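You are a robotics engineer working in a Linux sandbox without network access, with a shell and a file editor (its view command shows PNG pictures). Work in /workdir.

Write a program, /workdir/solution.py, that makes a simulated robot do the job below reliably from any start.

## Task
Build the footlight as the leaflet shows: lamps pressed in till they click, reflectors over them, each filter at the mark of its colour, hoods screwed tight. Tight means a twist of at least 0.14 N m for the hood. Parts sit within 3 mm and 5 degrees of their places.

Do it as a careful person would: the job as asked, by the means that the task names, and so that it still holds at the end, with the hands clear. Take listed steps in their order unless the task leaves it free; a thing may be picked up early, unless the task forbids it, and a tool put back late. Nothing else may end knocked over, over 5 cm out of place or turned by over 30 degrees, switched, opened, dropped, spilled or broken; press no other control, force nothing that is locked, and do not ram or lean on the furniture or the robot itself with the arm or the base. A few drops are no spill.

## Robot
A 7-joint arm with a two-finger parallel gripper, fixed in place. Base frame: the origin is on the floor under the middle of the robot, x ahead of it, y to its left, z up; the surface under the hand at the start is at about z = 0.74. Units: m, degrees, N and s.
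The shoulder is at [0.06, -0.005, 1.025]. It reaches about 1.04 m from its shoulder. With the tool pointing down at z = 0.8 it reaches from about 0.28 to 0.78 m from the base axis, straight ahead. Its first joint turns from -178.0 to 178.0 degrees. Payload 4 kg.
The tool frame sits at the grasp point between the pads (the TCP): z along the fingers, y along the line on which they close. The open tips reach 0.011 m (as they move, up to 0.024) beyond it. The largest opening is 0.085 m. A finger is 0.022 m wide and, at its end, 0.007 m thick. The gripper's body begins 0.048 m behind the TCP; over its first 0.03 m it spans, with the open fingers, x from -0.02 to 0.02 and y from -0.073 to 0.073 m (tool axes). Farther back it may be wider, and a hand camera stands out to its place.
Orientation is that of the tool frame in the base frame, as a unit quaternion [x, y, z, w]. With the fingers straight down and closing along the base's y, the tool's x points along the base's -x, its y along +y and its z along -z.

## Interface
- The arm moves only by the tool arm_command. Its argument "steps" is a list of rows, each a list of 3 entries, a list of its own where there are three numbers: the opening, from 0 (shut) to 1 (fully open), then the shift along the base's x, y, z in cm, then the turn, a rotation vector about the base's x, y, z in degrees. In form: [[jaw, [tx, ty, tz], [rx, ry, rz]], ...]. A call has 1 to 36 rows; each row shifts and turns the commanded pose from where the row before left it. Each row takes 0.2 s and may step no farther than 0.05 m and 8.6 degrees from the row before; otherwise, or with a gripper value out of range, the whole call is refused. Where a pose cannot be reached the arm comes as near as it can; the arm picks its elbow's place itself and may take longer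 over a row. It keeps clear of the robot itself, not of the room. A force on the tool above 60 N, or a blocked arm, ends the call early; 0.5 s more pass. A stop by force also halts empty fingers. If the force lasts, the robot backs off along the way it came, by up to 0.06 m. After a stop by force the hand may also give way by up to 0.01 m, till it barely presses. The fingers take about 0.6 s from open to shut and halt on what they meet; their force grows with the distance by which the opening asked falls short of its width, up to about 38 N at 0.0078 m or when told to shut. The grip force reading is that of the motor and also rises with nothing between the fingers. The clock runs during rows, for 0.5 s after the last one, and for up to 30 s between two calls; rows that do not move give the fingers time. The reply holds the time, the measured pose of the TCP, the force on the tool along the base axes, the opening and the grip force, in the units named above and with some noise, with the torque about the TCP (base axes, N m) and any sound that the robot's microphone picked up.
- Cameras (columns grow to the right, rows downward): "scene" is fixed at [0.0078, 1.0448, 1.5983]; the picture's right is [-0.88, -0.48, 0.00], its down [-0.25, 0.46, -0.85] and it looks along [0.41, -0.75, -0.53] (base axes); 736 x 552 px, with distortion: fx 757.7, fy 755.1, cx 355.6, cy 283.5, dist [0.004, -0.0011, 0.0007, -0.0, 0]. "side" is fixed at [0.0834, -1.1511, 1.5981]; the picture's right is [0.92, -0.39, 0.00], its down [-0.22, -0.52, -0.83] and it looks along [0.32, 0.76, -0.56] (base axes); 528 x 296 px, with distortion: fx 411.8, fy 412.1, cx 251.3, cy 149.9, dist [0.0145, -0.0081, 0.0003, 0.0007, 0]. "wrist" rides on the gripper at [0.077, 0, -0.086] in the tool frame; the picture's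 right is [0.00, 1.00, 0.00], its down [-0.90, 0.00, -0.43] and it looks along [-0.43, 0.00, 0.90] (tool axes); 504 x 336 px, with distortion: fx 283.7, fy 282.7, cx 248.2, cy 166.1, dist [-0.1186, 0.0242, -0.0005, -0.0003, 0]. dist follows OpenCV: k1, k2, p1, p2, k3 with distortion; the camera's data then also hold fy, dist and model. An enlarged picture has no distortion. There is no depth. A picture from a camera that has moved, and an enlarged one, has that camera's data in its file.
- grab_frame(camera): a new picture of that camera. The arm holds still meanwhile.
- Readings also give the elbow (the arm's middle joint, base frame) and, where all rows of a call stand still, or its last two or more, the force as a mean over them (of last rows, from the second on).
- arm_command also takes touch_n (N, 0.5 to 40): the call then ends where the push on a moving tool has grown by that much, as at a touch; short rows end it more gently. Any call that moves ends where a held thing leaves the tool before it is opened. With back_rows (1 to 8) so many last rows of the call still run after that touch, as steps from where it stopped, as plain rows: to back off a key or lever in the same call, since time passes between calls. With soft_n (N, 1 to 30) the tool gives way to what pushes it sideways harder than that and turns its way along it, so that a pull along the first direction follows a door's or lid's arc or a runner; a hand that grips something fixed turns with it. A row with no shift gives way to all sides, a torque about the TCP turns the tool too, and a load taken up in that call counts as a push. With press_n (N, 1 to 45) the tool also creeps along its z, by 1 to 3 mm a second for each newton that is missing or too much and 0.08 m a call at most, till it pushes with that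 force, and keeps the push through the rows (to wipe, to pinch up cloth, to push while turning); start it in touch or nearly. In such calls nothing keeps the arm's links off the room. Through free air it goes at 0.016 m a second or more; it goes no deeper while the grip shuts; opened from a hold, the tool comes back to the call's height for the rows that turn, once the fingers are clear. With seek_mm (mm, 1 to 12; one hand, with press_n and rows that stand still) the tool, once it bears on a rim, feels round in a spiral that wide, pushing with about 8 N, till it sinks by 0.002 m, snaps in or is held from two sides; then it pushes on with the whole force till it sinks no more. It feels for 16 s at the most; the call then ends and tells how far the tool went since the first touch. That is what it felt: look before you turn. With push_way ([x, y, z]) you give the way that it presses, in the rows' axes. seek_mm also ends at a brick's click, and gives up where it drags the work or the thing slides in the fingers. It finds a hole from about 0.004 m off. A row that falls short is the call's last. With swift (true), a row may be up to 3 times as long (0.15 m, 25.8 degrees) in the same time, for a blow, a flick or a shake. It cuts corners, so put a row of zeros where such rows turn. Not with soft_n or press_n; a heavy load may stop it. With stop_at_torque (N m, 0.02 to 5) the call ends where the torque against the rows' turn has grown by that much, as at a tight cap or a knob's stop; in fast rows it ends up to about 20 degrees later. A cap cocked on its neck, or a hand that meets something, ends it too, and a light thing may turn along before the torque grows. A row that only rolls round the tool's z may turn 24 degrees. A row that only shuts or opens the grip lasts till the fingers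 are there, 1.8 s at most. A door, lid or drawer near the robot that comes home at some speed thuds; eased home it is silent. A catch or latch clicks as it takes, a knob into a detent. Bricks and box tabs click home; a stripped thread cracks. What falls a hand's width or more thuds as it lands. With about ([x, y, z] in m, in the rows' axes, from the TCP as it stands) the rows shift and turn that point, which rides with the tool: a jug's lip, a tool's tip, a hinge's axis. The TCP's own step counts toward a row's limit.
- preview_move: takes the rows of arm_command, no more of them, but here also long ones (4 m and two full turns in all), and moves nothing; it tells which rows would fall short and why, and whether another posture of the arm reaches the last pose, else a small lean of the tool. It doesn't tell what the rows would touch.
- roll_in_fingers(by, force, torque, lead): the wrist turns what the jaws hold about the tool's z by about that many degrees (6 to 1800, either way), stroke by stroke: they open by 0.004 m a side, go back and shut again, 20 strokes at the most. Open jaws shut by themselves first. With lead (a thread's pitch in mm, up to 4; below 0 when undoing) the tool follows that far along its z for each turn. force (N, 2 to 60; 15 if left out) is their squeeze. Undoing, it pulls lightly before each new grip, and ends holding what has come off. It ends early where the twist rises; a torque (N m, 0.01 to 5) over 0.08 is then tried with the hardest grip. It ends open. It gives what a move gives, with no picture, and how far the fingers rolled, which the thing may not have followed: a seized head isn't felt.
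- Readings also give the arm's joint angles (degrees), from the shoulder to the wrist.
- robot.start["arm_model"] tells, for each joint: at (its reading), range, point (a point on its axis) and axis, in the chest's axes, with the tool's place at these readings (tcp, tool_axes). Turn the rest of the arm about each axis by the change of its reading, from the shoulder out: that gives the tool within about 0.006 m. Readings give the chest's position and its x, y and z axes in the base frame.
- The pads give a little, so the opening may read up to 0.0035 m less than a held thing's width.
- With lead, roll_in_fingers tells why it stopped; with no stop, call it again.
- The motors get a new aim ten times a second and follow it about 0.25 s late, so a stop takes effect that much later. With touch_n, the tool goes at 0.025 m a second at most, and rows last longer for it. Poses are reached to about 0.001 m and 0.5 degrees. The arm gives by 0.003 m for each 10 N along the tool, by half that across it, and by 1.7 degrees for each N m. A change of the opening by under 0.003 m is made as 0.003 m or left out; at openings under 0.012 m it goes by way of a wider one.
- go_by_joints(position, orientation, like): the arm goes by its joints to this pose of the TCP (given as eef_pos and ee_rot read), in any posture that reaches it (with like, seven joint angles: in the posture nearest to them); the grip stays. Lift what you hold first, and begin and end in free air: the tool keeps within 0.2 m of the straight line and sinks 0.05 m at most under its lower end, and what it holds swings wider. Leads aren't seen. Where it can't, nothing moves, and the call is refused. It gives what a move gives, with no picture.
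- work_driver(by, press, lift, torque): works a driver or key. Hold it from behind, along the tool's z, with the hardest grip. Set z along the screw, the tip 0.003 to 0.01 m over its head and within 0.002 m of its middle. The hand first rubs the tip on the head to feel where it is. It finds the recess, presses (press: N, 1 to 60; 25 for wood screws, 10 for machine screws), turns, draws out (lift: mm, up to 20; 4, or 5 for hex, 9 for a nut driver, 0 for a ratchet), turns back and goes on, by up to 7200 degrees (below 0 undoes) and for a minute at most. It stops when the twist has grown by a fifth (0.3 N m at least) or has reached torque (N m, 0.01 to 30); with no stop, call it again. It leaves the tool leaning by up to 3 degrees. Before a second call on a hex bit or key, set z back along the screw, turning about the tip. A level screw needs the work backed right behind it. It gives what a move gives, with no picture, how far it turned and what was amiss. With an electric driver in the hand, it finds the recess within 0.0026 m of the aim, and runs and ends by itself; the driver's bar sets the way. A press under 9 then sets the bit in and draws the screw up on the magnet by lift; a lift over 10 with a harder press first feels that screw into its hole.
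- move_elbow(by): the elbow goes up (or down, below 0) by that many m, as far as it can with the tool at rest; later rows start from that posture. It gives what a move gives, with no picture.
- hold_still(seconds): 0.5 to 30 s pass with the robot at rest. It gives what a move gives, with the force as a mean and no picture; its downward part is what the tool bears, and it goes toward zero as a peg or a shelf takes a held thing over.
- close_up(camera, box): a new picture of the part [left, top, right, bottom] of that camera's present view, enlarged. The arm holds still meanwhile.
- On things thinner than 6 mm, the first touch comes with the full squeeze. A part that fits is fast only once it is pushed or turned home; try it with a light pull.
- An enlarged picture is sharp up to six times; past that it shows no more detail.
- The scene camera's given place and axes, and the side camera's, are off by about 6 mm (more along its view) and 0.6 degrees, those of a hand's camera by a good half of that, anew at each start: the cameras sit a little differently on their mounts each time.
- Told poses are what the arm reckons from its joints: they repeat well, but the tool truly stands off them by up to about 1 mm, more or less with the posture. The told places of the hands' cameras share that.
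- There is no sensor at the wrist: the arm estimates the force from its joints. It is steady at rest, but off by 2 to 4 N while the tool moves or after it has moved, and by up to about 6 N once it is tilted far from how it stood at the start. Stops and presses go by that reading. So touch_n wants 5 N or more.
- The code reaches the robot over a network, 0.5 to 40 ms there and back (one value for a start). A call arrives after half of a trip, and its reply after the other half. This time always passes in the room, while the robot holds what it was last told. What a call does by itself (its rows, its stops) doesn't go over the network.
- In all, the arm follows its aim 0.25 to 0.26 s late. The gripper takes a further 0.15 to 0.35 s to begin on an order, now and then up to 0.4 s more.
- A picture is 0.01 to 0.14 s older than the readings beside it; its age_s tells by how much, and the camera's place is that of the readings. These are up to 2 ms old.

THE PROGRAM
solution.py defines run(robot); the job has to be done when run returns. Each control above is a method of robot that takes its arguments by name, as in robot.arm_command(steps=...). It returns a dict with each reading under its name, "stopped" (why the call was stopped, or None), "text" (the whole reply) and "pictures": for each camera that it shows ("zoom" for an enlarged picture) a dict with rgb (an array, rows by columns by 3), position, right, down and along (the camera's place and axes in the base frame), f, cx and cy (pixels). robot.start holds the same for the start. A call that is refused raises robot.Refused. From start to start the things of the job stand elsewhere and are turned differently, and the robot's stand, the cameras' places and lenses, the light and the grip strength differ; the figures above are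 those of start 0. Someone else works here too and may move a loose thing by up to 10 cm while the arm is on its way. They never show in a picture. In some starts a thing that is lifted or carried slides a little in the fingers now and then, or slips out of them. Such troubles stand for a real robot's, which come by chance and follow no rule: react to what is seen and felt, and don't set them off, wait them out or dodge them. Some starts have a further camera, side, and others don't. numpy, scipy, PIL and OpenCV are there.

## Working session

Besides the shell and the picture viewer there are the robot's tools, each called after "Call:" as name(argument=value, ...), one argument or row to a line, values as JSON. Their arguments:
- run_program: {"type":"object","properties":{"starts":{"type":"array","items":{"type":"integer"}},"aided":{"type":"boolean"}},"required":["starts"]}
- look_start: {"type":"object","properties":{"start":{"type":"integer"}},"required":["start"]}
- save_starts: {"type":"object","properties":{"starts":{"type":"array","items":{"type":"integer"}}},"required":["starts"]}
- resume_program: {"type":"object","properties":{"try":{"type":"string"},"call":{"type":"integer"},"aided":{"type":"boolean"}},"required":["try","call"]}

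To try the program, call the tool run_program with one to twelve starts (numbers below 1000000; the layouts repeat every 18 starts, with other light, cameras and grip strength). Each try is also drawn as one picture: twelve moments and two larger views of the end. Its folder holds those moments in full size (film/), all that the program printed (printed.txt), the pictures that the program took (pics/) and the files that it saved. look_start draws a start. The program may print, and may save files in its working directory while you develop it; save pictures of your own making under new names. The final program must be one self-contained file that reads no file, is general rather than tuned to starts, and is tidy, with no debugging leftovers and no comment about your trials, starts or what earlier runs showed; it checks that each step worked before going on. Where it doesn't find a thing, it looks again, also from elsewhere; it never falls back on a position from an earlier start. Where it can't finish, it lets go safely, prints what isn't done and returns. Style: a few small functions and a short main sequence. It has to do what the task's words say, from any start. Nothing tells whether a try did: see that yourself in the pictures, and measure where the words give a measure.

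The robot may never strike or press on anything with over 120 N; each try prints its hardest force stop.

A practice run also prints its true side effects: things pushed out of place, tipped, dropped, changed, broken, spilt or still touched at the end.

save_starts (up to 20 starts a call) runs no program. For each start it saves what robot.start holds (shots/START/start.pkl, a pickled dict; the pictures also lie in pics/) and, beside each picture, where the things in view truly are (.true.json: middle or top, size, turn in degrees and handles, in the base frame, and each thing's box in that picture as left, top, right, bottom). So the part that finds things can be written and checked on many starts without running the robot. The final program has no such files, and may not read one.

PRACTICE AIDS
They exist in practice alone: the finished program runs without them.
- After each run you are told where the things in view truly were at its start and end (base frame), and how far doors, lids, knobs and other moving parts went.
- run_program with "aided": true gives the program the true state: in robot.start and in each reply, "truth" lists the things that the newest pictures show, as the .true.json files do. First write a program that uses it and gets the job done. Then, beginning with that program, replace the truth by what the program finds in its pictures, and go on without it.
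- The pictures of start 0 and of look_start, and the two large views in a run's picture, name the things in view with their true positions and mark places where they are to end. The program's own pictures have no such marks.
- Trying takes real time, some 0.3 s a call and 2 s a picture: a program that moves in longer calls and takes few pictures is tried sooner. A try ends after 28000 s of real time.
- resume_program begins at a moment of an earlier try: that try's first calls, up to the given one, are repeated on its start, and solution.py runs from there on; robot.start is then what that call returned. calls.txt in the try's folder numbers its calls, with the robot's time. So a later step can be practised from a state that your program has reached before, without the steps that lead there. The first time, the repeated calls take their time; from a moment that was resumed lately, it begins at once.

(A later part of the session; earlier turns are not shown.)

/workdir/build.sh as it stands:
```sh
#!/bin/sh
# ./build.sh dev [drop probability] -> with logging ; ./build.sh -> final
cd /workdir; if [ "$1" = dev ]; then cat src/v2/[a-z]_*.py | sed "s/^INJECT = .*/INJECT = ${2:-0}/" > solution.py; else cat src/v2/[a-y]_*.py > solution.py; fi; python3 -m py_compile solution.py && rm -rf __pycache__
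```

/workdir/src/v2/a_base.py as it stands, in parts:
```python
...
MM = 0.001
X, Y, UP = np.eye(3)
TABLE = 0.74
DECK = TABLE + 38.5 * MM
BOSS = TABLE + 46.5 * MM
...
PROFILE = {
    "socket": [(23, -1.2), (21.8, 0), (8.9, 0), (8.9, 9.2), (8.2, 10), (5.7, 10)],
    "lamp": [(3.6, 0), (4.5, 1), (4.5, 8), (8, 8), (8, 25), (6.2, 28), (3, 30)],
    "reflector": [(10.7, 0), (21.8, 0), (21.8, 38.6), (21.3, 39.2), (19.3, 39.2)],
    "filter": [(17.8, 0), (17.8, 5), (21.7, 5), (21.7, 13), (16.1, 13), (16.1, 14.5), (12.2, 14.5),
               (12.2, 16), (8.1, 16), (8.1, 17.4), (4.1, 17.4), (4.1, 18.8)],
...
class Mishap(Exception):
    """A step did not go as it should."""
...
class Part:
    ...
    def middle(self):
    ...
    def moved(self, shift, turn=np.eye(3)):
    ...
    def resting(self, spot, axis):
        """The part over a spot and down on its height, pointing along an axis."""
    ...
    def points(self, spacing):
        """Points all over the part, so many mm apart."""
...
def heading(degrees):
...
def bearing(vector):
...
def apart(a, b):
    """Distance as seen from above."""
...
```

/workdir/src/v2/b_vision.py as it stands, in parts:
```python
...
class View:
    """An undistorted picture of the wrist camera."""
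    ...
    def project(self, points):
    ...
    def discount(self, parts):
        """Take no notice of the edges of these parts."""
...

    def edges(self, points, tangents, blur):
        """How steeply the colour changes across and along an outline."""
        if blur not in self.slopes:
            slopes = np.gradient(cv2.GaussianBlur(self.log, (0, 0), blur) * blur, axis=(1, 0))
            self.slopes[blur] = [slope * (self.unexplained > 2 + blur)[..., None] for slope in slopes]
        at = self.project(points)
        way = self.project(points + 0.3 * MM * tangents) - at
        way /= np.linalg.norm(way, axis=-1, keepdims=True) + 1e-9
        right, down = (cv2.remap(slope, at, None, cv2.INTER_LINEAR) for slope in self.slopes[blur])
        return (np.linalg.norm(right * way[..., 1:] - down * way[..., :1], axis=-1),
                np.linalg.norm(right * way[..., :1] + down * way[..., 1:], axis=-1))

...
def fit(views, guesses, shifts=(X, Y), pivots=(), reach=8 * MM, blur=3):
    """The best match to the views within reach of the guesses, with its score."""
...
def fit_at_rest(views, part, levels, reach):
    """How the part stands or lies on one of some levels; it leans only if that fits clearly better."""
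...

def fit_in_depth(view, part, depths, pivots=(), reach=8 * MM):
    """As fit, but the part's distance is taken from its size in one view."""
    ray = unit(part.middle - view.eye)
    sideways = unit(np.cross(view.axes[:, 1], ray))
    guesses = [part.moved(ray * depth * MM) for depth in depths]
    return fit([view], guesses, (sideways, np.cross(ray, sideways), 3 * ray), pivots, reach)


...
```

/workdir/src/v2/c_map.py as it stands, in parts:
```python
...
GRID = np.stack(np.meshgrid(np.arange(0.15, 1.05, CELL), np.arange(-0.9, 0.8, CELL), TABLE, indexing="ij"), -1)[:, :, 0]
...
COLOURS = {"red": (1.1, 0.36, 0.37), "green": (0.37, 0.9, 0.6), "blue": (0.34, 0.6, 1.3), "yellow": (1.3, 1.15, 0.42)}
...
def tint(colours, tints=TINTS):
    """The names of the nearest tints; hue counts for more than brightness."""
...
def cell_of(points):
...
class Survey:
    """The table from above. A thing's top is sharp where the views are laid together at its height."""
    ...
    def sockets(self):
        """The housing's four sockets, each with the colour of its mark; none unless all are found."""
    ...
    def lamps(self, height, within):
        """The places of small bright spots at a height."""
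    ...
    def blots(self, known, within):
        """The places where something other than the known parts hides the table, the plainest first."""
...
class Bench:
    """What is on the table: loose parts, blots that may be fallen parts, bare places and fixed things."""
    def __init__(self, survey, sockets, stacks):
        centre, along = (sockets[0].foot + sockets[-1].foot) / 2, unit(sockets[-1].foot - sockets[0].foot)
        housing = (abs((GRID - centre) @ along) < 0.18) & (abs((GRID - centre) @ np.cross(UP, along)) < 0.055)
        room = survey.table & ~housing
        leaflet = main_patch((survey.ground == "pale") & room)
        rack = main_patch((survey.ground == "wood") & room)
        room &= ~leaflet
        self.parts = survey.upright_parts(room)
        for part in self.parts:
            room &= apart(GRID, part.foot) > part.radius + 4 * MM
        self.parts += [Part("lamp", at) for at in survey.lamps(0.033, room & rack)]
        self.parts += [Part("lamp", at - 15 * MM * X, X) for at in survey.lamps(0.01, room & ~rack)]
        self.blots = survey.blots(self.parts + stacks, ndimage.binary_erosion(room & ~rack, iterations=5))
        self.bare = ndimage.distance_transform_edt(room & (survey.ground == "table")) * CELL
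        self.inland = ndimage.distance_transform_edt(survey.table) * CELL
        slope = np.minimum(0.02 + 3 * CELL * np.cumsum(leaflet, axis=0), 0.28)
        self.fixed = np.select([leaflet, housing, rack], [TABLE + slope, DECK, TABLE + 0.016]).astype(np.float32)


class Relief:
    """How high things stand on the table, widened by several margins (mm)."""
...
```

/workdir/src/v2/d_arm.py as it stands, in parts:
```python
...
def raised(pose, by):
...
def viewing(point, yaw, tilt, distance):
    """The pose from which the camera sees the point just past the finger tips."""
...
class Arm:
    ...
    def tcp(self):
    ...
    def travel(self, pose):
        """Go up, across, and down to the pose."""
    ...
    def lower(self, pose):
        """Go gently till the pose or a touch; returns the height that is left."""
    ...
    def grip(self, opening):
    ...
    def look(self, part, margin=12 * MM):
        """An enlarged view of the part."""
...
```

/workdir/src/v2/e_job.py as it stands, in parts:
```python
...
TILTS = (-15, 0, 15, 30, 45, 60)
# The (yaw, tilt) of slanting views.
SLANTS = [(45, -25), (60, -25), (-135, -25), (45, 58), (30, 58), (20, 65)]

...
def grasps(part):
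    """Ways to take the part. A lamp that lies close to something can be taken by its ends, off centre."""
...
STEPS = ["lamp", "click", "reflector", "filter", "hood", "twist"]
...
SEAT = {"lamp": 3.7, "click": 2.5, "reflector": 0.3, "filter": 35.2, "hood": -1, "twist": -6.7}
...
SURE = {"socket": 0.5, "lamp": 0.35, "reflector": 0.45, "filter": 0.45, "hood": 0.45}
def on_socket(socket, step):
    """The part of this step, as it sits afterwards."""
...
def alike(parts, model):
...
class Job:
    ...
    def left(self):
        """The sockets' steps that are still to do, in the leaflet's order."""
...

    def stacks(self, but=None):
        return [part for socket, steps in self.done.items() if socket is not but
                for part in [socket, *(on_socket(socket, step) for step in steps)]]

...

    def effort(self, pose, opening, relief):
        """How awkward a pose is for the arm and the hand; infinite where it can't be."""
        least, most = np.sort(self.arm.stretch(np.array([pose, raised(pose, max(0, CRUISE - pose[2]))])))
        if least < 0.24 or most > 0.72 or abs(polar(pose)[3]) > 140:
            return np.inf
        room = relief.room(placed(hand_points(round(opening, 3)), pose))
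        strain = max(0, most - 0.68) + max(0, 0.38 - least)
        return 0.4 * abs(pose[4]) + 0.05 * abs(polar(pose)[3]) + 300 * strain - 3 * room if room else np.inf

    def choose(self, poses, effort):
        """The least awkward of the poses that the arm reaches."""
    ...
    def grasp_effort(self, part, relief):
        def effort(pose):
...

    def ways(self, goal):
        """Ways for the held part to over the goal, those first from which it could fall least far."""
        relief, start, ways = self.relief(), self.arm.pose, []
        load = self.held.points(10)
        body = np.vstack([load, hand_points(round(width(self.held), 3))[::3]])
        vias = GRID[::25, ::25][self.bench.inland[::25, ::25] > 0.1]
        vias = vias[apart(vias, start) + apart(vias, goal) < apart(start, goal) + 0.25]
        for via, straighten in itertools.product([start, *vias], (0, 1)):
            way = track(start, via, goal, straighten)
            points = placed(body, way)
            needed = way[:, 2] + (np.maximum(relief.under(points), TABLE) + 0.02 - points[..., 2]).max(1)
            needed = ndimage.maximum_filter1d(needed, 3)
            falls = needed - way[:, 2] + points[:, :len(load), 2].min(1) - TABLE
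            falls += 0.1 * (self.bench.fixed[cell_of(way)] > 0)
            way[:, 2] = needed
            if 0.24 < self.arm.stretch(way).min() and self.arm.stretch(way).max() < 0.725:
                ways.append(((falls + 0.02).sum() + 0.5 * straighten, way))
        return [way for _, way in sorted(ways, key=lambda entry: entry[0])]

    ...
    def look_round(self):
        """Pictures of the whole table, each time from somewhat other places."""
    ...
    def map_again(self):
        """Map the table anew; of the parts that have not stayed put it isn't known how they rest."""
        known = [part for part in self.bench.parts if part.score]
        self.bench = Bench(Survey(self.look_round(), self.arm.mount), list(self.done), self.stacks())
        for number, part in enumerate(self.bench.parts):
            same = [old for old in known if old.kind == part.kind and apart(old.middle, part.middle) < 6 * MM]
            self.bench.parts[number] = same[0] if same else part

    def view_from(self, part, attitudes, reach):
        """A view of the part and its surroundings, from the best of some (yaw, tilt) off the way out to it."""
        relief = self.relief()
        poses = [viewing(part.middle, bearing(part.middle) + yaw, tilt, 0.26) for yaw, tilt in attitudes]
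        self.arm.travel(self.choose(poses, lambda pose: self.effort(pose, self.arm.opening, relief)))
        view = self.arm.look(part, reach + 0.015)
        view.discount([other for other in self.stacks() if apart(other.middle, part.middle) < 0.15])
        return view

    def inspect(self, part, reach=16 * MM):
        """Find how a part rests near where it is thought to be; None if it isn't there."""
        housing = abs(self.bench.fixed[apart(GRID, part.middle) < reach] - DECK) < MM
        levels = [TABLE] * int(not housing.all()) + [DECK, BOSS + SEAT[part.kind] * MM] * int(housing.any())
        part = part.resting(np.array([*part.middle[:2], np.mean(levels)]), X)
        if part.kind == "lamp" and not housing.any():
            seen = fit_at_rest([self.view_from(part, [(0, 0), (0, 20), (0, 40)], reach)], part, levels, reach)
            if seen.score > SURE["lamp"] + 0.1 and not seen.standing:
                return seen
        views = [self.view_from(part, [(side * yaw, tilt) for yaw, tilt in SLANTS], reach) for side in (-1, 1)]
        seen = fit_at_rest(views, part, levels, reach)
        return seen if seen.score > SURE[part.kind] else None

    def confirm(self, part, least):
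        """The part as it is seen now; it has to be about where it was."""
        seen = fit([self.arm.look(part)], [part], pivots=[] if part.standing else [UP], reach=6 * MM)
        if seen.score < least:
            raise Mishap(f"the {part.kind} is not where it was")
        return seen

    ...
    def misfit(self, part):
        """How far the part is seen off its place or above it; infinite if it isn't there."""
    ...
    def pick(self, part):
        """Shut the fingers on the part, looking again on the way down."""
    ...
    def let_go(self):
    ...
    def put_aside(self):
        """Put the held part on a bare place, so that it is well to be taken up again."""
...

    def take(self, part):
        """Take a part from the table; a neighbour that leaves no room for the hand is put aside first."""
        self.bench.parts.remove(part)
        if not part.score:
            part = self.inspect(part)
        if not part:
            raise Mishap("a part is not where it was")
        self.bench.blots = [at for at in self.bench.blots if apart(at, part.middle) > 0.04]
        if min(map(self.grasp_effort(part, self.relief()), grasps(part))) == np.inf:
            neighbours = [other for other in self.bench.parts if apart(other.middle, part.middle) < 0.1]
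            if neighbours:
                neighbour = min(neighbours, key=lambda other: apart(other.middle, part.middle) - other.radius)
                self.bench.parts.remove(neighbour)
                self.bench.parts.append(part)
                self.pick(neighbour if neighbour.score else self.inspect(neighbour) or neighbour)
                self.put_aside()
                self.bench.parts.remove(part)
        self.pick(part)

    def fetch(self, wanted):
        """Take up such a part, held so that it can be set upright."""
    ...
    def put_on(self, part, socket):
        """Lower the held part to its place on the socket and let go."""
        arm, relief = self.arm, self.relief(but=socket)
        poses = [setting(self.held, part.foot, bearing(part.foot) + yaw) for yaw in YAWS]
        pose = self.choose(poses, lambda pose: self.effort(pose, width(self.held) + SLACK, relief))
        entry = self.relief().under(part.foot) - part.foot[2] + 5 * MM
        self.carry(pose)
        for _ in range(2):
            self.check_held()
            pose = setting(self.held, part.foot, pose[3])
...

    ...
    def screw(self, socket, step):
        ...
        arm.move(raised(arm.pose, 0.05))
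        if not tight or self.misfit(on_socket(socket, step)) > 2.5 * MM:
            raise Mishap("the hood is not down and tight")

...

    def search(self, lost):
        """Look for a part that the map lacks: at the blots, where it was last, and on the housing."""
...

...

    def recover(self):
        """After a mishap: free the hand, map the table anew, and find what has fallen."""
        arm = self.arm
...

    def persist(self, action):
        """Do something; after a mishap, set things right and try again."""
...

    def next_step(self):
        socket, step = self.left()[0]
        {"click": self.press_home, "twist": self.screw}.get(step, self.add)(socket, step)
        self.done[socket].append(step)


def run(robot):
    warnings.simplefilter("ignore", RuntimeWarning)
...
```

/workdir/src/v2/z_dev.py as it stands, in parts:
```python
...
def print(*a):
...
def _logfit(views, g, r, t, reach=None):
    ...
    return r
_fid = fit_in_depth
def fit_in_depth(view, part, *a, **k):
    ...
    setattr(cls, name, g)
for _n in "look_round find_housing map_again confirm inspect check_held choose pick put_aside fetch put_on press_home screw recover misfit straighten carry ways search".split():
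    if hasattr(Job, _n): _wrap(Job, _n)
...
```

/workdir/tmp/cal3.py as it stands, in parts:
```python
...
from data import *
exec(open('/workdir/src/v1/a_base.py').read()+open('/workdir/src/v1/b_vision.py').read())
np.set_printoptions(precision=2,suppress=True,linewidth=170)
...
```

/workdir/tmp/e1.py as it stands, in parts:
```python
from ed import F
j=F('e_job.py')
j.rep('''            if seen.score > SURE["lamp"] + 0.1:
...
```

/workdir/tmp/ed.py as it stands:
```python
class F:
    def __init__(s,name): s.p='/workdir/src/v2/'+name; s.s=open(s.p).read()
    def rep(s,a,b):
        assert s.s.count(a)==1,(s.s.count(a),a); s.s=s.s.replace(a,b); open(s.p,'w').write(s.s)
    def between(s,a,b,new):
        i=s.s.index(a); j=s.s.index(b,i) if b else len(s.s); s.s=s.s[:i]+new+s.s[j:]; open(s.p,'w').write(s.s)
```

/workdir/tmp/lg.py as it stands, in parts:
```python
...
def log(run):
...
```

```bash
cd /workdir/tmp; cat > e2.py <<'E'
from ed import F
b=F('b_vision.py')
b.rep('''def fit_in_depth(''','''def fit_leaning(views, part, levels, reach):
    """As fit_at_rest, but slowly, with the part pointing in any direction."""
    axes = [heading(137.5 * turn) * np.sqrt(1 - rise ** 2) + rise * UP
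            for turn, rise in enumerate(np.linspace(-0.99, 0.99, 80))]
    guesses = [part.resting(np.array([*part.middle[:2], level]), axis) for level in levels for axis in axes]
    return fit(views, guesses, (X, Y, UP), (X, Y, UP), reach, blur=2)


def fit_in_depth(''')
c=F('c_map.py')
c.rep('''        self.parts += [Part("lamp", at - 15 * MM * X, X) for at in survey.lamps(0.01, room & ~rack)]
''','''        for at in survey.lamps(0.01, room & ~rack) + survey.lamps(0.025, room & ~rack):
            if all(apart(at, part.middle) > 0.025 for part in self.parts):
                self.parts.append(Part("lamp", at - 15 * MM * X, X))
''')
j=F('e_job.py')
j.between('''        """Map the table anew; of the parts''','''    def view_from''','''        """Map the table anew, and take a closer look at the parts that have not stayed put."""
        known = [part for part in self.bench.parts if part.score]
        self.bench = Bench(Survey(self.look_round(), self.arm.mount), list(self.done), self.stacks())
        for part in list(self.bench.parts):
            same = [old for old in known if old.kind == part.kind and apart(old.middle, part.middle) < 6 * MM]
            seen = same[0] if same else self.inspect(part)
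            self.bench.parts.remove(part)
            if seen:
                self.bench.parts.append(seen)
            else:
                self.bench.blots.append(part.middle * (1 - UP) + TABLE * UP)

''')
j.rep('''        seen = fit_at_rest(views, part, levels, reach)
        return seen if''','''        seen = fit_at_rest(views, part, levels, reach)
        if seen.score < SURE[part.kind] + 0.1 and housing.any() and part.kind != "lamp":
            seen = max(seen, fit_leaning(views, part, levels[:-1], reach), key=lambda found: found.score)
        return seen if''')
j.between('''        if min(map(self.grasp_effort(part''','''        self.pick(part)

    def fetch''','''        near = [other for other in self.bench.parts if apart(other.middle, part.middle) < 0.1]
        if not self.can_take(part, self.relief()) and self.can_take(part, self.relief(*near)):
            neighbour = min(near, key=lambda other: apart(other.middle, part.middle) - other.radius)
            self.bench.parts.remove(neighbour)
            self.bench.parts.append(part)
            self.pick(neighbour)
            self.put_aside()
            self.bench.parts.remove(part)
''')
j.between('''    def stacks(self''','''    def effort''','''    def stacks(self, *but):
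        return [part for socket, steps in self.done.items() if socket not in but
                for part in [socket, *(on_socket(socket, step) for step in steps)]]

    def relief(self, *but):
        """Everything that is in the way, leaving out some loose parts or a socket's stack."""
        if not self.bench:
            return Relief(np.zeros(GRID.shape[:2], np.float32), [])
        loose = [part for part in self.bench.parts if part not in but] + [Part("hood", at) for at in self.bench.blots]
        return Relief(self.bench.fixed, loose + self.stacks(*but))

''')
j.s=j.s.replace('self.relief(but=socket)','self.relief(socket)')
j.rep('''    def ways(self, goal):''','''    def can_take(self, part, relief):
        return min(map(self.grasp_effort(part, relief), grasps(part))) < np.inf

    def ways(self, goal):''')
j.rep('''> 2.5 * MM:
            raise Mishap("the hood is not down''','''> 3.2 * MM:
            raise Mishap("the hood is not down''')
j.between('''    def recover(self):''','''    def persist''','''    def review(self):
        """See whether something that fell has knocked a loose part off its socket."""
        for socket, steps in self.done.items():
            if steps and steps[-1] in ("reflector", "filter"):
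                part = on_socket(socket, steps[-1])
                if fit([self.view_from(part, [(0, 0), (0, 20)], 0, [])], [part], reach=2 * MM).score < SURE[part.kind]:
                    self.lost.append(on_socket(socket, steps.pop()))

    def retrieve(self, lost):
        """Find a part that has fallen. From the housing it is put on the table, unless it fell into its place."""
        part = self.search(lost)
        if not part:
            return
        for socket, step in self.left():
            seat = on_socket(socket, step)
            due = step == STEPS[len(self.done[socket])]
            if due and alike([seat], part) and np.linalg.norm(part.foot - seat.foot) < 3 * MM and part.axis[2] > 0.99:
                return self.done[socket].append(step)
        self.bench.parts = [other for other in self.bench.parts if apart(other.middle, part.middle) > 0.025] + [part]
        if part.bottom > DECK - 0.01:
            self.take(part)
            self.put_aside()

    def recover(self):
        """After a mishap: free the hand, map the table anew, and find what has fallen."""
        arm = self.arm
        if self.held:
            arm.grip(0)
            self.lost.append(self.put_aside() if arm.gap > 8 * MM else self.held.moved(arm.tcp, arm.tool))
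            self.held = None
        if self.bench:
            if self.lost:
                self.review()
            self.map_again()
        for lost in self.lost:
            needed = [on_socket(socket, step) for socket, step in self.left() if step in PROFILE]
            if len(alike(self.bench.parts, lost)) < len(alike(needed, lost)):
                self.retrieve(lost)
        self.lost = []

''')
E
sed -n 1,5p e2.py >/dev/null; grep -n 'self.lost' ../src/v2/e_job.py
```

```text
97:        self.bench = self.held = self.lost = None
339:            self.lost = self.lost or wanted
400:            self.lost = part
417:            self.lost = lamp
462:            self.lost = self.put_aside() if arm.gap > 8 * MM else self.held.moved(arm.tcp, arm.tool)
466:        lost, needed = self.lost, [on_socket(socket, step) for socket, step in self.left() if step in PROFILE]
475:        self.lost = None
```

```bash
cd /workdir/tmp; python3 - <<'E'
s=open('e2.py').read()
s=s[:s.index("j.between('''    def recover(self)")]
open('e2.py','w').write(s)
E
python3 e2.py; cat > e3.py <<'E'
from ed import F
j=F('e_job.py')
j.rep('''        self.bench = self.held = self.lost = None
''','''        self.bench = self.held = None
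        self.parting = self.arm.tcp
''')
j.rep('''            self.lost = self.lost or wanted
''','')
j.rep('''            self.lost = part
''','')
j.rep('''            self.lost = lamp
''','')
j.rep('''        self.held = None
        return replace(part, score=0.0)''','''        self.held, self.parting = None, part.middle
        return replace(part, score=0.0)''')
j.rep('''    def stacks(self, *but):''','''    def missing(self):
        """The parts that are still needed and not on the map."""
        needed = [on_socket(socket, step) for socket, step in self.left() if step in PROFILE]
        return [part for number, part in enumerate(needed)
                if len(alike(needed[:number], part)) >= len(alike(self.bench.parts, part))]

    def stacks(self, *but):''')
j.between('''    def view_from(''','''    def confirm(''','''    def face(self, part, attitudes):
        """Bring the camera before the part, in the best of some (yaw, tilt) off the way out to it."""
        relief = self.relief()
        poses = [viewing(part.middle, bearing(part.middle) + yaw, tilt, 0.26) for yaw, tilt in attitudes]
        self.arm.travel(self.choose(poses, lambda pose: self.effort(pose, self.arm.opening, relief)))

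    def inspect(self, part, reach=16 * MM):
        """Find how a part rests near where it is thought to be; None if it isn't there."""
        def view_from(attitudes):
            self.face(part, attitudes)
            view = self.arm.look(part, reach + 0.015)
            view.discount([other for other in known if apart(other.middle, part.middle) < 0.15])
            return view

        known = self.stacks() + [other for other in self.bench.parts if other.score]
        housing = abs(self.bench.fixed[apart(GRID, part.middle) < reach] - DECK) < MM
        levels = [TABLE] * int(not housing.all()) + [DECK, BOSS + SEAT[part.kind] * MM] * int(housing.any())
        part = part.resting(np.array([*part.middle[:2], np.mean(levels)]), X)
        if part.kind == "lamp" and not housing.any():
            seen = fit_at_rest([view_from(PLUMBS)], part, levels, reach)
            if seen.score > SURE["lamp"] + 0.1 and not seen.standing:
                return seen
        views = [view_from([(side * yaw, tilt) for yaw, tilt in SLANTS]) for side in (-1, 1)]
        seen = fit_at_rest(views, part, levels, reach)
        if seen.score < SURE[part.kind] + 0.1 and housing.any() and part.kind != "lamp":
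            seen = max(seen, fit_leaning(views, part, levels[:-1], reach), key=lambda found: found.score)
        if part.kind == "filter":
            seen.colour = str(tint(np.mean([view.colour(seen) for view in views], 0) - self.bench.white, COLOURS))
        return seen if seen.score > SURE[part.kind] else None

''')
j.rep('''# The (yaw, tilt) of slanting views.
''','''# The (yaw, tilt) of views from above and of slanting ones.
PLUMBS = [(0, 0), (0, 20), (0, 40)]
''')
j.between('''    def search(self''','''    def persist''','''    def review(self):
        """See whether a loose part has been knocked off its socket."""
        for socket, steps in self.done.items():
            if steps[-1:] in (["reflector"], ["filter"]):
                self.face(on_socket(socket, steps[-1]), PLUMBS)
                if self.misfit(on_socket(socket, steps[-1])) > 3.5 * MM:
                    steps.pop()

    def search(self, lost):
        """Look for a part that the map lacks: at the blots, where the fingers last parted, and on the housing."""
        def nearest(places):
            return sorted(places, key=lambda at: apart(at, self.parting))[:4]

        places = [(at, 16 * MM) for at in nearest(self.bench.blots) if self.bench.inland[cell_of(at)] > 0.01]
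        places += [(at, 45 * MM) for at in (self.parting, *nearest(socket.foot for socket in self.done))]
        for at, reach in places:
            with contextlib.suppress(Mishap):
                part = self.inspect(lost.resting(at, UP), reach)
                if part:
                    return part

    def retrieve(self, part):
        """Put a found part on the map. One on the housing is taken off, unless it fell into its place."""
        for socket, steps in self.done.items():
            if STEPS[len(steps):][:1] == [part.kind]:
                seat = on_socket(socket, part.kind)
                if alike([seat], part) and np.linalg.norm(part.foot - seat.foot) < 3 * MM and part.axis[2] > 0.99:
                    return steps.append(part.kind)
        self.bench.parts = [other for other in self.bench.parts if apart(other.middle, part.middle) > 0.015] + [part]
        if part.bottom > DECK - 0.01:
            self.take(part)
            self.put_aside()

    def free_hand(self):
        """Put down what is held, if it is still there."""
        if self.held:
            self.arm.grip(0)
            self.put_aside() if self.arm.gap > 8 * MM else self.let_go()

    def recover(self):
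        """After a mishap: free the hand, map the table anew, and find what has fallen."""
        self.free_hand()
        if self.bench:
            self.map_again()
            self.review()
            for part in filter(None, map(self.search, self.missing())):
                self.retrieve(part)

''')
j.between('''def run(robot):''',None,'''    def give_up(self):
        """Put down what is held and tell what is left to do."""
        with contextlib.suppress(Mishap, self.arm.robot.Refused):
            self.free_hand()
        if self.held:
            self.arm.lower(raised(self.arm.pose, max(TABLE - self.arm.tcp[2], -0.17)))
            self.let_go()
        left = [f"{step} at the {socket.colour} mark" for socket, step in self.left()]
        print("Not done:", ", ".join(left) or "everything")


def run(robot):
    warnings.simplefilter("ignore", RuntimeWarning)
    job = Job(robot)
    try:
        job.persist(job.find_housing)
        while job.left():
            job.persist(job.next_step)
    except Mishap:
        job.give_up()
    job.arm.rise()
''')
j.rep('''        self.done[socket].append(step)


    def give_up''','''        self.done[socket].append(step)

    def give_up''')
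j.rep('''    def next_step(self):
        socket, step = self.left()[0]
        {"click": self.press_home, "twist": self.screw}.get(step, self.add)(socket, step)
        self.done[socket].append(step)
''','''    def next_step(self):
        socket, step = self.left()[0]
        {"click": self.press_home, "twist": self.screw}.get(step, self.add)(socket, step)
        self.done[socket].append(step)
''')
b=F('b_vision.py')
b.rep('''    def edges(self''','''    def colour(self, part):
        """The logarithm of the part's colour."""
        return np.median(cv2.remap(self.log, self.project(part.points(8)[None]), None, cv2.INTER_LINEAR)[0], axis=0)

    def edges(self''')
c=F('c_map.py')
c.rep('''        self.bare = ndimage''','''        self.white = survey.white
        self.bare = ndimage''')
E
python3 e3.py; cd ..; ./build.sh dev 0; cd tmp; cat > s18.py <<'E'
from jb import *
# colour of inspected filters, and lamp counts in all logged surveys
for run in sorted(r.split('/')[-1] for a in sys.argv[1:] for r in glob.glob(f'/workdir/runs/{a}*')):
    L=log(run); A=[q for q in L if q['where'].endswith('look_round')]
    mount=[q['mount'] for q in L if 'mount' in q][-1]; out=[]
    S=Survey(A[:12],mount); socks=S.sockets()
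    for i,q in enumerate(L):
        if 'levels' in q and q['guess'][0]=='filter' and q['fits'][-1][3]>0.45:
            p=Part(*q['fits'][-1][:3]); c=View(q,mount).colour(p)-S.white
            out.append('%s%s'%(str(tint(c,COLOURS))[0],np.exp(c).round(1)))
    print(run,*out); out=[]
    for k in range(len(A)//12):
        B=Bench(Survey(A[12*k:12*k+12],mount),socks,[])
        out.append(' '.join('%d,%d%s'%(*p.middle[:2]*100,'' if p.standing else '?') for p in B.parts if p.kind=='lamp' and not p.standing))
    print('   ',' | '.join(out),flush=True)
E
python3 s18.py 020_start38 020_start44 022_start38 021 > a.txt & python3 s18.py 022_start44 022_start45 022_start46 019 > b.txt; wait; cat a.txt b.txt
```

```text
020_start38
    52,8? 39,9? | 52,8? 42,6? | 54,13? |  |  |  |  |  |  | 
020_start44
    47,26? 30,3? 35,3? | 45,3? | 45,3? | 58,0? | 56,8? |  |  |  |  | 
021_start38
    52,8? 39,9?
021_start44
    47,26? 30,3? 35,3?
021_start46
    55,-1? 49,10? 59,15?
021_start47
    60,9? 37,-18? 58,-7? 37,-4?
022_start38 y[1.3 1.2 0.3]
    52,8? 39,9? | 53,5? | 50,8? | 51,4? |  |  |  |  |  |  |  |  |  | 
019_start38
    52,8? 39,9? | 40,13? | 53,0? | 53,0? | 53,0? | 53,0? | 53,0?
019_start39
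    60,23? 44,21? 43,11?
019_start40
    43,0? 43,-8? 33,2? | 
019_start42
    61,22? 51,4? 44,1? 46,16? | 50,26?
022_start44
    47,26? 30,3? 35,3? | 47,26? 38,-4? | 47,26? 45,-9? | 47,26? 44,7? | 47,11? | 47,11? 43,16? | 47,11? 43,16? | 47,11? 43,16? | 47,11? 43,16? | 47,11? 43,16? | 47,11? 43,16?
022_start45
    58,6? 64,4? 44,-3? 47,4? | 57,6? 64,4? 44,-3? 47,4? | 57,6? 64,4? 44,-3? 46,4? | 47,4? 57,6? 44,-3? 64,4? | 64,4? 57,6? 46,4? 44,-3? | 57,6? 64,4? 44,-3? 47,4? | 47,4? 44,-3? 57,6? 64,4? | 64,4? 57,6? 47,4? 44,-3?
022_start46
    49,10? 55,-1? 59,15? |  |  | 
```

```bash
cd /workdir/tmp; cat > e4.py <<'E'
from ed import F
j=F('e_job.py')
j.between('''    def take(self, part):''','''    def fetch''','''    def claim(self, part):
        """Strike a part off the map, and take a closer look if it isn't known how it rests."""
        self.bench.parts.remove(part)
        self.bench.blots = [at for at in self.bench.blots if apart(at, part.middle) > 0.04]
        seen = part if part.score else self.inspect(part)
        if not seen:
            raise Mishap(f"the {part.kind} is not where it was")
        return seen

    def take(self, part):
        """Take up a loose part; a neighbour that leaves no room for the hand is put aside first."""
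        part = self.claim(part)
        near = [other for other in self.bench.parts if apart(other.middle, part.middle) < 0.1]
        if not self.can_take(part, self.relief()) and self.can_take(part, self.relief(*near)):
            self.bench.parts.append(part)
            self.pick(self.claim(min(near, key=lambda other: apart(other.middle, part.middle) - other.radius)))
            self.put_aside()
            self.bench.parts.remove(part)
        self.pick(part)

''')
j.rep('''            self.put_aside() if self.arm.gap > 8 * MM else self.let_go()
''','''            (self.put_aside if self.arm.gap > 8 * MM else self.let_go)()
''')
j.rep('apart(old.middle, part.middle) < 6 * MM]','apart(old.middle, part.middle) < 8 * MM]')
z=F('z_dev.py')
z.rep('carry ways search"','carry ways search review retrieve"')
z.rep('''_fid = fit_in_depth''','''_fl = fit_leaning
def fit_leaning(views, part, levels, reach, *a):
    t = _tm.process_time(); _S["quiet"] = 1; r = _fl(views, part, levels, reach, *a); _S["quiet"] = 0
    _logfit(views, part, r, t, reach)
    return r
_fid = fit_in_depth''')
E
python3 e4.py; cd ..; ./build.sh dev 0; python3 -m pyflakes solution.py 2>/dev/null | head
```

```text
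(no output)
```

Call:
run_program(
  starts=[50,51,52,53,54,55,56,57],
)

```text
start 50: the program ran to its end; ended at 1029 s after 568 calls; force stops 0; side effects: none; picture: runs/023_start50/film.png
truly, at the start (base frame, m): footlight housing middle [0.468, -0.221, 0.768], turned -160.0 degrees; reflector middle [0.659, 0.188, 0.76], turned 154.0 degrees; red filter middle [0.735, -0.208, 0.75], turned -10.0 degrees; reflector middle [0.639, -0.036, 0.76], turned 165.0 degrees; green filter middle [0.749, -0.355, 0.75], turned 109.0 degrees; reflector middle [0.862, 0.131, 0.76], turned -13.0 degrees; blue filter middle [0.765, -0.132, 0.75], turned 158.0 degrees; reflector middle [0.726, -0.014, 0.76], turned -16.0 degrees; yellow filter middle [0.711, -0.287, 0.75], turned -97.0 degrees; lamp middle [0.477, 0.195, 0.748], turned 13.0 degrees; hood middle [0.37, -0.436, 0.77], turned -80.0 degrees; lamp middle [0.671, 0.116, 0.748], turned -136.0 degrees; hood middle [0.4, -0.628, 0.77], turned -93.0 degrees; lamp middle [0.467, -0.029, 0.748], turned -21.0 degrees; hood middle [0.657, -0.391, 0.77], turned -107.0 degrees; lamp middle [0.548, -0.071, 0.748], turned 144.0 degrees
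truly, at the end (base frame, m): footlight housing middle [0.468, -0.221, 0.768], turned -161.0 degrees; reflector middle [0.427, -0.235, 0.807], turned 48.0 degrees; red filter middle [0.59, -0.178, 0.831], turned -11.0 degrees; reflector middle [0.346, -0.264, 0.807], turned 131.0 degrees; green filter middle [0.509, -0.206, 0.831], turned 112.0 degrees; reflector middle [0.59, -0.179, 0.807], turned -38.0 degrees; blue filter middle [0.428, -0.236, 0.831], turned 111.0 degrees; reflector middle [0.509, -0.207, 0.807], turned -37.0 degrees; yellow filter middle [0.346, -0.263, 0.831], turned -53.0 degrees; lamp middle [0.427, -0.235, 0.804], turned -18.0 degrees; hood middle [0.346, -0.264, 0.81], turned -66.0 degrees; lamp middle [0.589, -0.178, 0.804], turned -94.0 degrees; hood middle [0.427, -0.235, 0.81], turned -35.0 degrees; lamp middle [0.346, -0.264, 0.804], turned -65.0 degrees; hood middle [0.508, -0.206, 0.81], turned -98.0 degrees; lamp middle [0.508, -0.206, 0.804], turned -84.0 degrees
#262 Mishap: stopped in row 7: the held thing left the tool; the commanded pose is now the measured one
real 1128 s, cpu 61 s

start 51: the program ran to its end; ended at 979 s after 513 calls; force stops 0; side effects: none; picture: runs/023_start51/film.png
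truly, at the start (base frame, m): footlight housing middle [0.426, -0.195, 0.768], turned -43.0 degrees; reflector middle [0.647, 0.209, 0.76], turned -35.0 degrees; red filter middle [0.695, -0.156, 0.75], turned -112.0 degrees; reflector middle [0.64, 0.056, 0.76], turned 171.0 degrees; green filter middle [0.689, -0.292, 0.75], turned -82.0 degrees; reflector middle [0.732, 0.226, 0.76], turned 159.0 degrees; blue filter middle [0.646, -0.073, 0.75], turned 33.0 degrees; reflector middle [0.723, 0.087, 0.76], turned 37.0 degrees; yellow filter middle [0.642, -0.224, 0.75], turned -86.0 degrees; lamp middle [0.577, 0.278, 0.748], turned -35.0 degrees; hood middle [0.553, -0.441, 0.77], turned -85.0 degrees; lamp middle [0.51, 0.153, 0.763], turned -96.0 degrees; hood middle [0.391, -0.475, 0.77], turned -15.0 degrees; lamp middle [0.505, 0.108, 0.763], turned -96.0 degrees; hood middle [0.637, -0.426, 0.77], turned 98.0 degrees; lamp middle [0.649, -0.006, 0.748], turned -103.0 degrees
truly, at the end (base frame, m): footlight housing middle [0.426, -0.195, 0.768], turned -43.0 degrees; reflector middle [0.458, -0.224, 0.807], turned -79.0 degrees; red filter middle [0.333, -0.107, 0.831], turned -117.0 degrees; reflector middle [0.52, -0.283, 0.807], turned 137.0 degrees; green filter middle [0.396, -0.165, 0.831], turned -7.0 degrees; reflector middle [0.333, -0.106, 0.807], turned -101.0 degrees; blue filter middle [0.458, -0.225, 0.831], turned 13.0 degrees; reflector middle [0.396, -0.165, 0.807], turned -83.0 degrees; yellow filter middle [0.52, -0.284, 0.831], turned -95.0 degrees; hood middle [0.458, -0.224, 0.81], turned -71.0 degrees; hood middle [0.52, -0.283, 0.81], turned 9.0 degrees; hood middle [0.395, -0.165, 0.81], turned -131.0 degrees; hood middle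 [0.333, -0.106, 0.81], turned 87.0 degrees; lamp rack middle [0.508, 0.129, 0.748], turned -96.0 degrees
#58 Mishap: the lamp is not where it was
real 1068 s, cpu 54 s

start 52: the program ran to its end; ended at 980 s after 518 calls; force stops 0; side effects: none; picture: runs/023_start52/film.png
truly, at the start (base frame, m): footlight housing middle [0.506, -0.155, 0.768], turned -92.0 degrees; reflector middle [0.618, 0.225, 0.76], turned -75.0 degrees; red filter middle [0.611, -0.245, 0.75], turned -5.0 degrees; reflector middle [0.617, 0.131, 0.76], turned -115.0 degrees; green filter middle [0.623, -0.333, 0.75], turned 175.0 degrees; reflector middle [0.74, 0.199, 0.76], turned -75.0 degrees; blue filter middle [0.655, -0.101, 0.75], turned 119.0 degrees; reflector middle [0.683, 0.049, 0.76], turned -44.0 degrees; yellow filter middle [0.699, -0.211, 0.75], turned 89.0 degrees; lamp middle [0.713, 0.308, 0.748], turned -110.0 degrees; hood middle [0.399, -0.434, 0.77], turned -163.0 degrees; lamp middle [0.435, 0.155, 0.748], turned -97.0 degrees; hood middle [0.527, -0.561, 0.77], turned -85.0 degrees; lamp middle [0.487, 0.119, 0.748], turned 166.0 degrees; hood middle [0.696, -0.374, 0.77], turned -90.0 degrees; lamp middle [0.615, 0.003, 0.748], turned 75.0 degrees
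truly, at the end (base frame, m): footlight housing middle [0.506, -0.155, 0.768], turned -92.0 degrees; reflector middle [0.505, -0.198, 0.807], turned -118.0 degrees; red filter middle [0.51, -0.026, 0.831], turned 13.0 degrees; reflector middle [0.503, -0.284, 0.807], turned -156.0 degrees; green filter middle [0.507, -0.112, 0.831], turned -169.0 degrees; reflector middle [0.51, -0.026, 0.807], turned -94.0 degrees; blue filter middle [0.505, -0.198, 0.831], turned 106.0 degrees; reflector middle [0.508, -0.112, 0.807], turned -60.0 degrees; yellow filter middle [0.503, -0.285, 0.831], turned 76.0 degrees; lamp middle [0.509, -0.026, 0.804], turned -34.0 degrees; hood middle [0.502, -0.284, 0.81], turned -142.0 degrees; lamp middle [0.502, -0.284, 0.804], turned 31.0 degrees; hood middle [0.505, -0.198, 0.81], turned -72.0 degrees; lamp middle [0.505, -0.198, 0.804], turned -90.0 degrees; hood middle [0.507, -0.112, 0.81], turned -104.0 degrees; hood middle [0.509, -0.026, 0.81], turned -169.0 degrees
real 1066 s, cpu 54 s

start 53: the program ran to its end; ended at 561 s after 431 calls; force stops 0; side effects: none; picture: runs/023_start53/film.png
truly, at the start (base frame, m): footlight housing middle [0.552, -0.191, 0.768], turned -89.0 degrees; reflector middle [0.597, 0.119, 0.76], turned -160.0 degrees; red filter middle [0.682, -0.131, 0.75], turned -84.0 degrees; reflector middle [0.617, 0.044, 0.76], turned -178.0 degrees; green filter middle [0.667, -0.375, 0.75], turned -85.0 degrees; reflector middle [0.736, 0.153, 0.76], turned 68.0 degrees; blue filter middle [0.714, -0.061, 0.75], turned -110.0 degrees; reflector middle [0.756, 0.068, 0.76], turned -71.0 degrees; yellow filter middle [0.669, -0.304, 0.75], turned -103.0 degrees; lamp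 middle [0.368, 0.064, 0.748], turned -105.0 degrees; hood middle [0.447, -0.452, 0.77], turned 8.0 degrees; lamp middle [0.482, 0.146, 0.748], turned 59.0 degrees; hood middle [0.503, -0.622, 0.77], turned -50.0 degrees; lamp middle [0.383, 0.129, 0.748], turned 20.0 degrees; hood middle [0.608, -0.514, 0.77], turned -91.0 degrees; lamp middle [0.44, -0.067, 0.748], turned -177.0 degrees
truly, at the end (base frame, m): footlight housing middle [0.552, -0.191, 0.768], turned -89.0 degrees; reflector middle [0.597, 0.119, 0.76], turned -160.0 degrees; red filter middle [0.682, -0.131, 0.75], turned -84.0 degrees; reflector middle [0.617, 0.044, 0.76], turned -178.0 degrees; green filter middle [0.667, -0.375, 0.75], turned -85.0 degrees; reflector middle [0.736, 0.153, 0.76], turned 68.0 degrees; blue filter middle [0.714, -0.061, 0.75], turned -110.0 degrees; reflector middle [0.756, 0.068, 0.76], turned -71.0 degrees; yellow filter middle [0.669, -0.304, 0.75], turned -103.0 degrees; lamp middle [0.555, -0.32, 0.804], turned -120.0 degrees; hood middle [0.447, -0.452, 0.77], turned 8.0 degrees; lamp middle [0.482, 0.146, 0.748], turned 59.0 degrees; hood middle [0.503, -0.622, 0.77], turned -50.0 degrees; lamp middle [0.553, -0.234, 0.804], turned -91.0 degrees; hood middle [0.608, -0.514, 0.77], turned -91.0 degrees; lamp middle [0.551, -0.148, 0.804], turned -81.0 degrees
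#200 Mishap: there is no room for the hand
#235 Mishap: there is no room for the hand
#266 Mishap: there is no room for the hand
#298 Mishap: there is no room for the hand
#330 Mishap: there is no room for the hand
#363 Mishap: there is no room for the hand
#396 Mishap: there is no room for the hand
#431 Mishap: there is no room for the hand
#431 Not done: lamp at the red mark, click at the red mark, reflector at the yellow mark, reflector at the blue mark, reflector at the green mark, reflector at the red mark, filter at the yellow mark, filter at the blue mark, filter at the green mark, filter at the red mark, hood at the yellow mark, twist at the yellow mark, hood at the blue mark, twist at the blue mark, hood at the green mark, twist at the green mark, hood at the red mark, twist at the red mark
real 465 s, cpu 100 s

start 54: the program ran to its end; ended at 941 s after 494 calls; force stops 0; side effects: none; picture: runs/023_start54/film.png
truly, at the start (base frame, m): footlight housing middle [0.448, -0.061, 0.768], turned -115.0 degrees; reflector middle [0.657, 0.344, 0.76], turned 107.0 degrees; red filter middle [0.652, 0.041, 0.75], turned 114.0 degrees; reflector middle [0.685, 0.152, 0.76], turned -77.0 degrees; green filter middle [0.686, -0.162, 0.75], turned -70.0 degrees; reflector middle [0.768, 0.394, 0.76], turned 27.0 degrees; blue filter middle [0.736, 0.039, 0.75], turned -80.0 degrees; reflector middle [0.733, 0.266, 0.76], turned 59.0 degrees; yellow filter middle [0.665, -0.075, 0.75], turned -41.0 degrees; lamp middle [0.42, 0.265, 0.748], turned 90.0 degrees; hood middle [0.427, -0.306, 0.77], turned -136.0 degrees; lamp middle [0.423, 0.19, 0.748], turned 107.0 degrees; hood middle [0.504, -0.46, 0.77], turned 55.0 degrees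; lamp middle [0.474, 0.235, 0.748], turned -162.0 degrees; hood middle [0.683, -0.249, 0.77], turned -129.0 degrees; lamp middle [0.649, 0.217, 0.748], turned -48.0 degrees
truly, at the end (base frame, m): footlight housing middle [0.448, -0.061, 0.768], turned -115.0 degrees; reflector middle [0.43, -0.101, 0.807], turned 140.0 degrees; red filter middle [0.502, 0.058, 0.831], turned 116.0 degrees; reflector middle [0.394, -0.179, 0.807], turned -114.0 degrees; green filter middle [0.466, -0.022, 0.831], turned -15.0 degrees; reflector middle [0.502, 0.057, 0.807], turned -54.0 degrees; blue filter middle [0.43, -0.101, 0.831], turned -172.0 degrees; reflector middle [0.466, -0.022, 0.807], turned -24.0 degrees; yellow filter middle [0.394, -0.179, 0.831], turned -59.0 degrees; hood middle [0.394, -0.178, 0.81], turned -153.0 degrees; hood middle [0.43, -0.1, 0.81], turned 115.0 degrees; hood middle [0.466, -0.022, 0.81], turned -94.0 degrees; hood middle [0.502, 0.056, 0.81], turned -154.0 degrees; lamp rack middle [0.573, 0.277, 0.748], turned -90.0 degrees; footlight leaflet middle [0.901, -0.06, 0.873], turned -90.0 degrees
real 1022 s, cpu 52 s

start 55: the program ran to its end; ended at 1111 s after 560 calls; force stops 0; side effects: none; picture: runs/023_start55/film.png
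truly, at the start (base frame, m): footlight housing middle [0.603, -0.238, 0.768], turned -90.0 degrees; reflector middle [0.663, 0.107, 0.76], turned -90.0 degrees; red filter middle [0.705, -0.2, 0.75], turned -12.0 degrees; reflector middle [0.64, 0.009, 0.76], turned -66.0 degrees; green filter middle [0.735, -0.381, 0.75], turned 133.0 degrees; reflector middle [0.829, 0.051, 0.76], turned -40.0 degrees; blue filter middle [0.752, -0.104, 0.75], turned -103.0 degrees; reflector middle [0.722, 0.001, 0.76], turned -93.0 degrees; yellow filter middle [0.73, -0.274, 0.75], turned -10.0 degrees; lamp middle [0.642, 0.164, 0.748], turned 132.0 degrees; hood middle [0.416, -0.394, 0.77], turned 49.0 degrees; lamp middle [0.468, 0.132, 0.748], turned 167.0 degrees; hood middle [0.402, -0.53, 0.77], turned 145.0 degrees; lamp middle [0.4, -0.074, 0.748], turned -132.0 degrees; hood middle [0.686, -0.465, 0.77], turned -84.0 degrees; lamp middle [0.462, -0.075, 0.748], turned -29.0 degrees
truly, at the end (base frame, m): footlight housing middle [0.602, -0.238, 0.768], turned -90.0 degrees; reflector middle [0.603, -0.281, 0.807], turned -124.0 degrees; red filter middle [0.602, -0.109, 0.831], turned -7.0 degrees; reflector middle [0.603, -0.368, 0.807], turned -100.0 degrees; green filter middle [0.603, -0.196, 0.831], turned 158.0 degrees; reflector middle [0.602, -0.109, 0.807], turned -25.0 degrees; blue filter middle [0.603, -0.281, 0.831], turned -120.0 degrees; reflector middle [0.603, -0.196, 0.807], turned -111.0 degrees; yellow filter middle [0.602, -0.368, 0.831], turned -21.0 degrees; hood middle [0.602, -0.367, 0.81], turned 62.0 degrees; hood middle [0.602, -0.281, 0.81], turned 158.0 degrees; hood middle [0.603, -0.195, 0.81], turned -153.0 degrees; hood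 middle [0.603, -0.109, 0.81], turned -159.0 degrees; lamp rack middle [0.573, 0.077, 0.748], turned -90.0 degrees; footlight leaflet middle [0.907, -0.218, 0.873], turned -90.0 degrees
#178 Mishap: the lamp is not where it was
real 1183 s, cpu 56 s

start 56: the program ran to its end; ended at 956 s after 481 calls; force stops 0; side effects: none; picture: runs/023_start56/film.png
truly, at the start (base frame, m): footlight housing middle [0.495, -0.167, 0.768], turned -59.0 degrees; reflector middle [0.565, 0.284, 0.76], turned 56.0 degrees; red filter middle [0.73, -0.124, 0.75], turned -148.0 degrees; reflector middle [0.671, 0.11, 0.76], turned -89.0 degrees; green filter middle [0.691, -0.288, 0.75], turned -85.0 degrees; reflector middle [0.707, 0.243, 0.76], turned -1.0 degrees; blue filter middle [0.743, 0.04, 0.75], turned 15.0 degrees; reflector middle [0.878, 0.102, 0.76], turned -23.0 degrees; yellow filter middle [0.73, -0.212, 0.75], turned -56.0 degrees; lamp middle [0.393, 0.095, 0.748], turned -9.0 degrees; hood middle [0.497, -0.406, 0.77], turned 76.0 degrees; lamp middle [0.528, 0.082, 0.748], turned -120.0 degrees; hood middle [0.491, -0.499, 0.77], turned 91.0 degrees; lamp middle [0.593, 0.111, 0.763], turned -92.0 degrees; hood middle [0.677, -0.408, 0.77], turned 28.0 degrees; lamp middle [0.592, 0.066, 0.763], turned -92.0 degrees
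truly, at the end (base frame, m): footlight housing middle [0.495, -0.167, 0.768], turned -59.0 degrees; reflector middle [0.562, -0.277, 0.807], turned 2.0 degrees; red filter middle [0.43, -0.057, 0.831], turned 139.0 degrees; reflector middle [0.517, -0.203, 0.807], turned -121.0 degrees; green filter middle [0.474, -0.129, 0.831], turned -64.0 degrees; reflector middle [0.474, -0.13, 0.807], turned -5.0 degrees; blue filter middle [0.517, -0.203, 0.831], turned -10.0 degrees; reflector middle [0.429, -0.057, 0.807], turned -87.0 degrees; yellow filter middle [0.563, -0.277, 0.831], turned -66.0 degrees; lamp middle [0.562, -0.277, 0.804], turned 44.0 degrees; hood middle [0.562, -0.277, 0.81], turned 89.0 degrees; lamp middle [0.518, -0.204, 0.804], turned -91.0 degrees; hood middle [0.518, -0.204, 0.81], turned 115.0 degrees; lamp middle [0.429, -0.056, 0.804], turned -110.0 degrees; hood middle [0.473, -0.13, 0.81], turned 13.0 degrees; lamp middle [0.473, -0.13, 0.804], turned -161.0 degrees
real 1095 s, cpu 45 s

start 57: the program ran to its end; ended at 1063 s after 584 calls; force stops 0; side effects: none; picture: runs/023_start57/film.png
truly, at the start (base frame, m): footlight housing middle [0.51, -0.12, 0.768], turned -87.0 degrees; reflector middle [0.673, 0.253, 0.76], turned -88.0 degrees; red filter middle [0.69, -0.079, 0.75], turned -160.0 degrees; reflector middle [0.631, 0.145, 0.76], turned 57.0 degrees; green filter middle [0.681, -0.259, 0.75], turned -156.0 degrees; reflector middle [0.778, 0.259, 0.76], turned 176.0 degrees; blue filter middle [0.654, -0.004, 0.75], turned 122.0 degrees; reflector middle [0.707, 0.115, 0.76], turned 73.0 degrees; yellow filter middle [0.641, -0.169, 0.75], turned 110.0 degrees; lamp middle [0.601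, 0.234, 0.748], turned 137.0 degrees; hood middle [0.472, -0.382, 0.77], turned 136.0 degrees; lamp middle [0.531, 0.275, 0.763], turned -90.0 degrees; hood middle [0.53, -0.496, 0.77], turned 52.0 degrees; lamp middle [0.443, 0.216, 0.748], turned -129.0 degrees; hood middle [0.618, -0.403, 0.77], turned -65.0 degrees; lamp middle [0.433, 0.11, 0.748], turned -67.0 degrees
truly, at the end (base frame, m): footlight housing middle [0.51, -0.12, 0.768], turned -87.0 degrees; reflector middle [0.508, -0.078, 0.807], turned -99.0 degrees; red filter middle [0.504, 0.01, 0.831], turned -137.0 degrees; reflector middle [0.519, -0.25, 0.807], turned 18.0 degrees; green filter middle [0.508, -0.078, 0.831], turned -145.0 degrees; reflector middle [0.503, 0.009, 0.807], turned 100.0 degrees; blue filter middle [0.514, -0.163, 0.831], turned 104.0 degrees; reflector middle [0.514, -0.163, 0.807], turned 29.0 degrees; yellow filter middle [0.519, -0.249, 0.831], turned 99.0 degrees; lamp middle [0.503, 0.009, 0.804], turned -31.0 degrees; hood middle [0.518, -0.249, 0.81], turned 151.0 degrees; lamp middle [0.508, -0.077, 0.804], turned -126.0 degrees; hood middle [0.513, -0.163, 0.81], turned 61.0 degrees; lamp middle [0.513, -0.163, 0.804], turned 35.0 degrees; hood middle [0.508, -0.077, 0.81], turned -69.0 degrees; lamp middle [0.518, -0.249, 0.804], turned 79.0 degrees
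#286 Mishap: the reflector does not go in
real 1133 s, cpu 57 s
```

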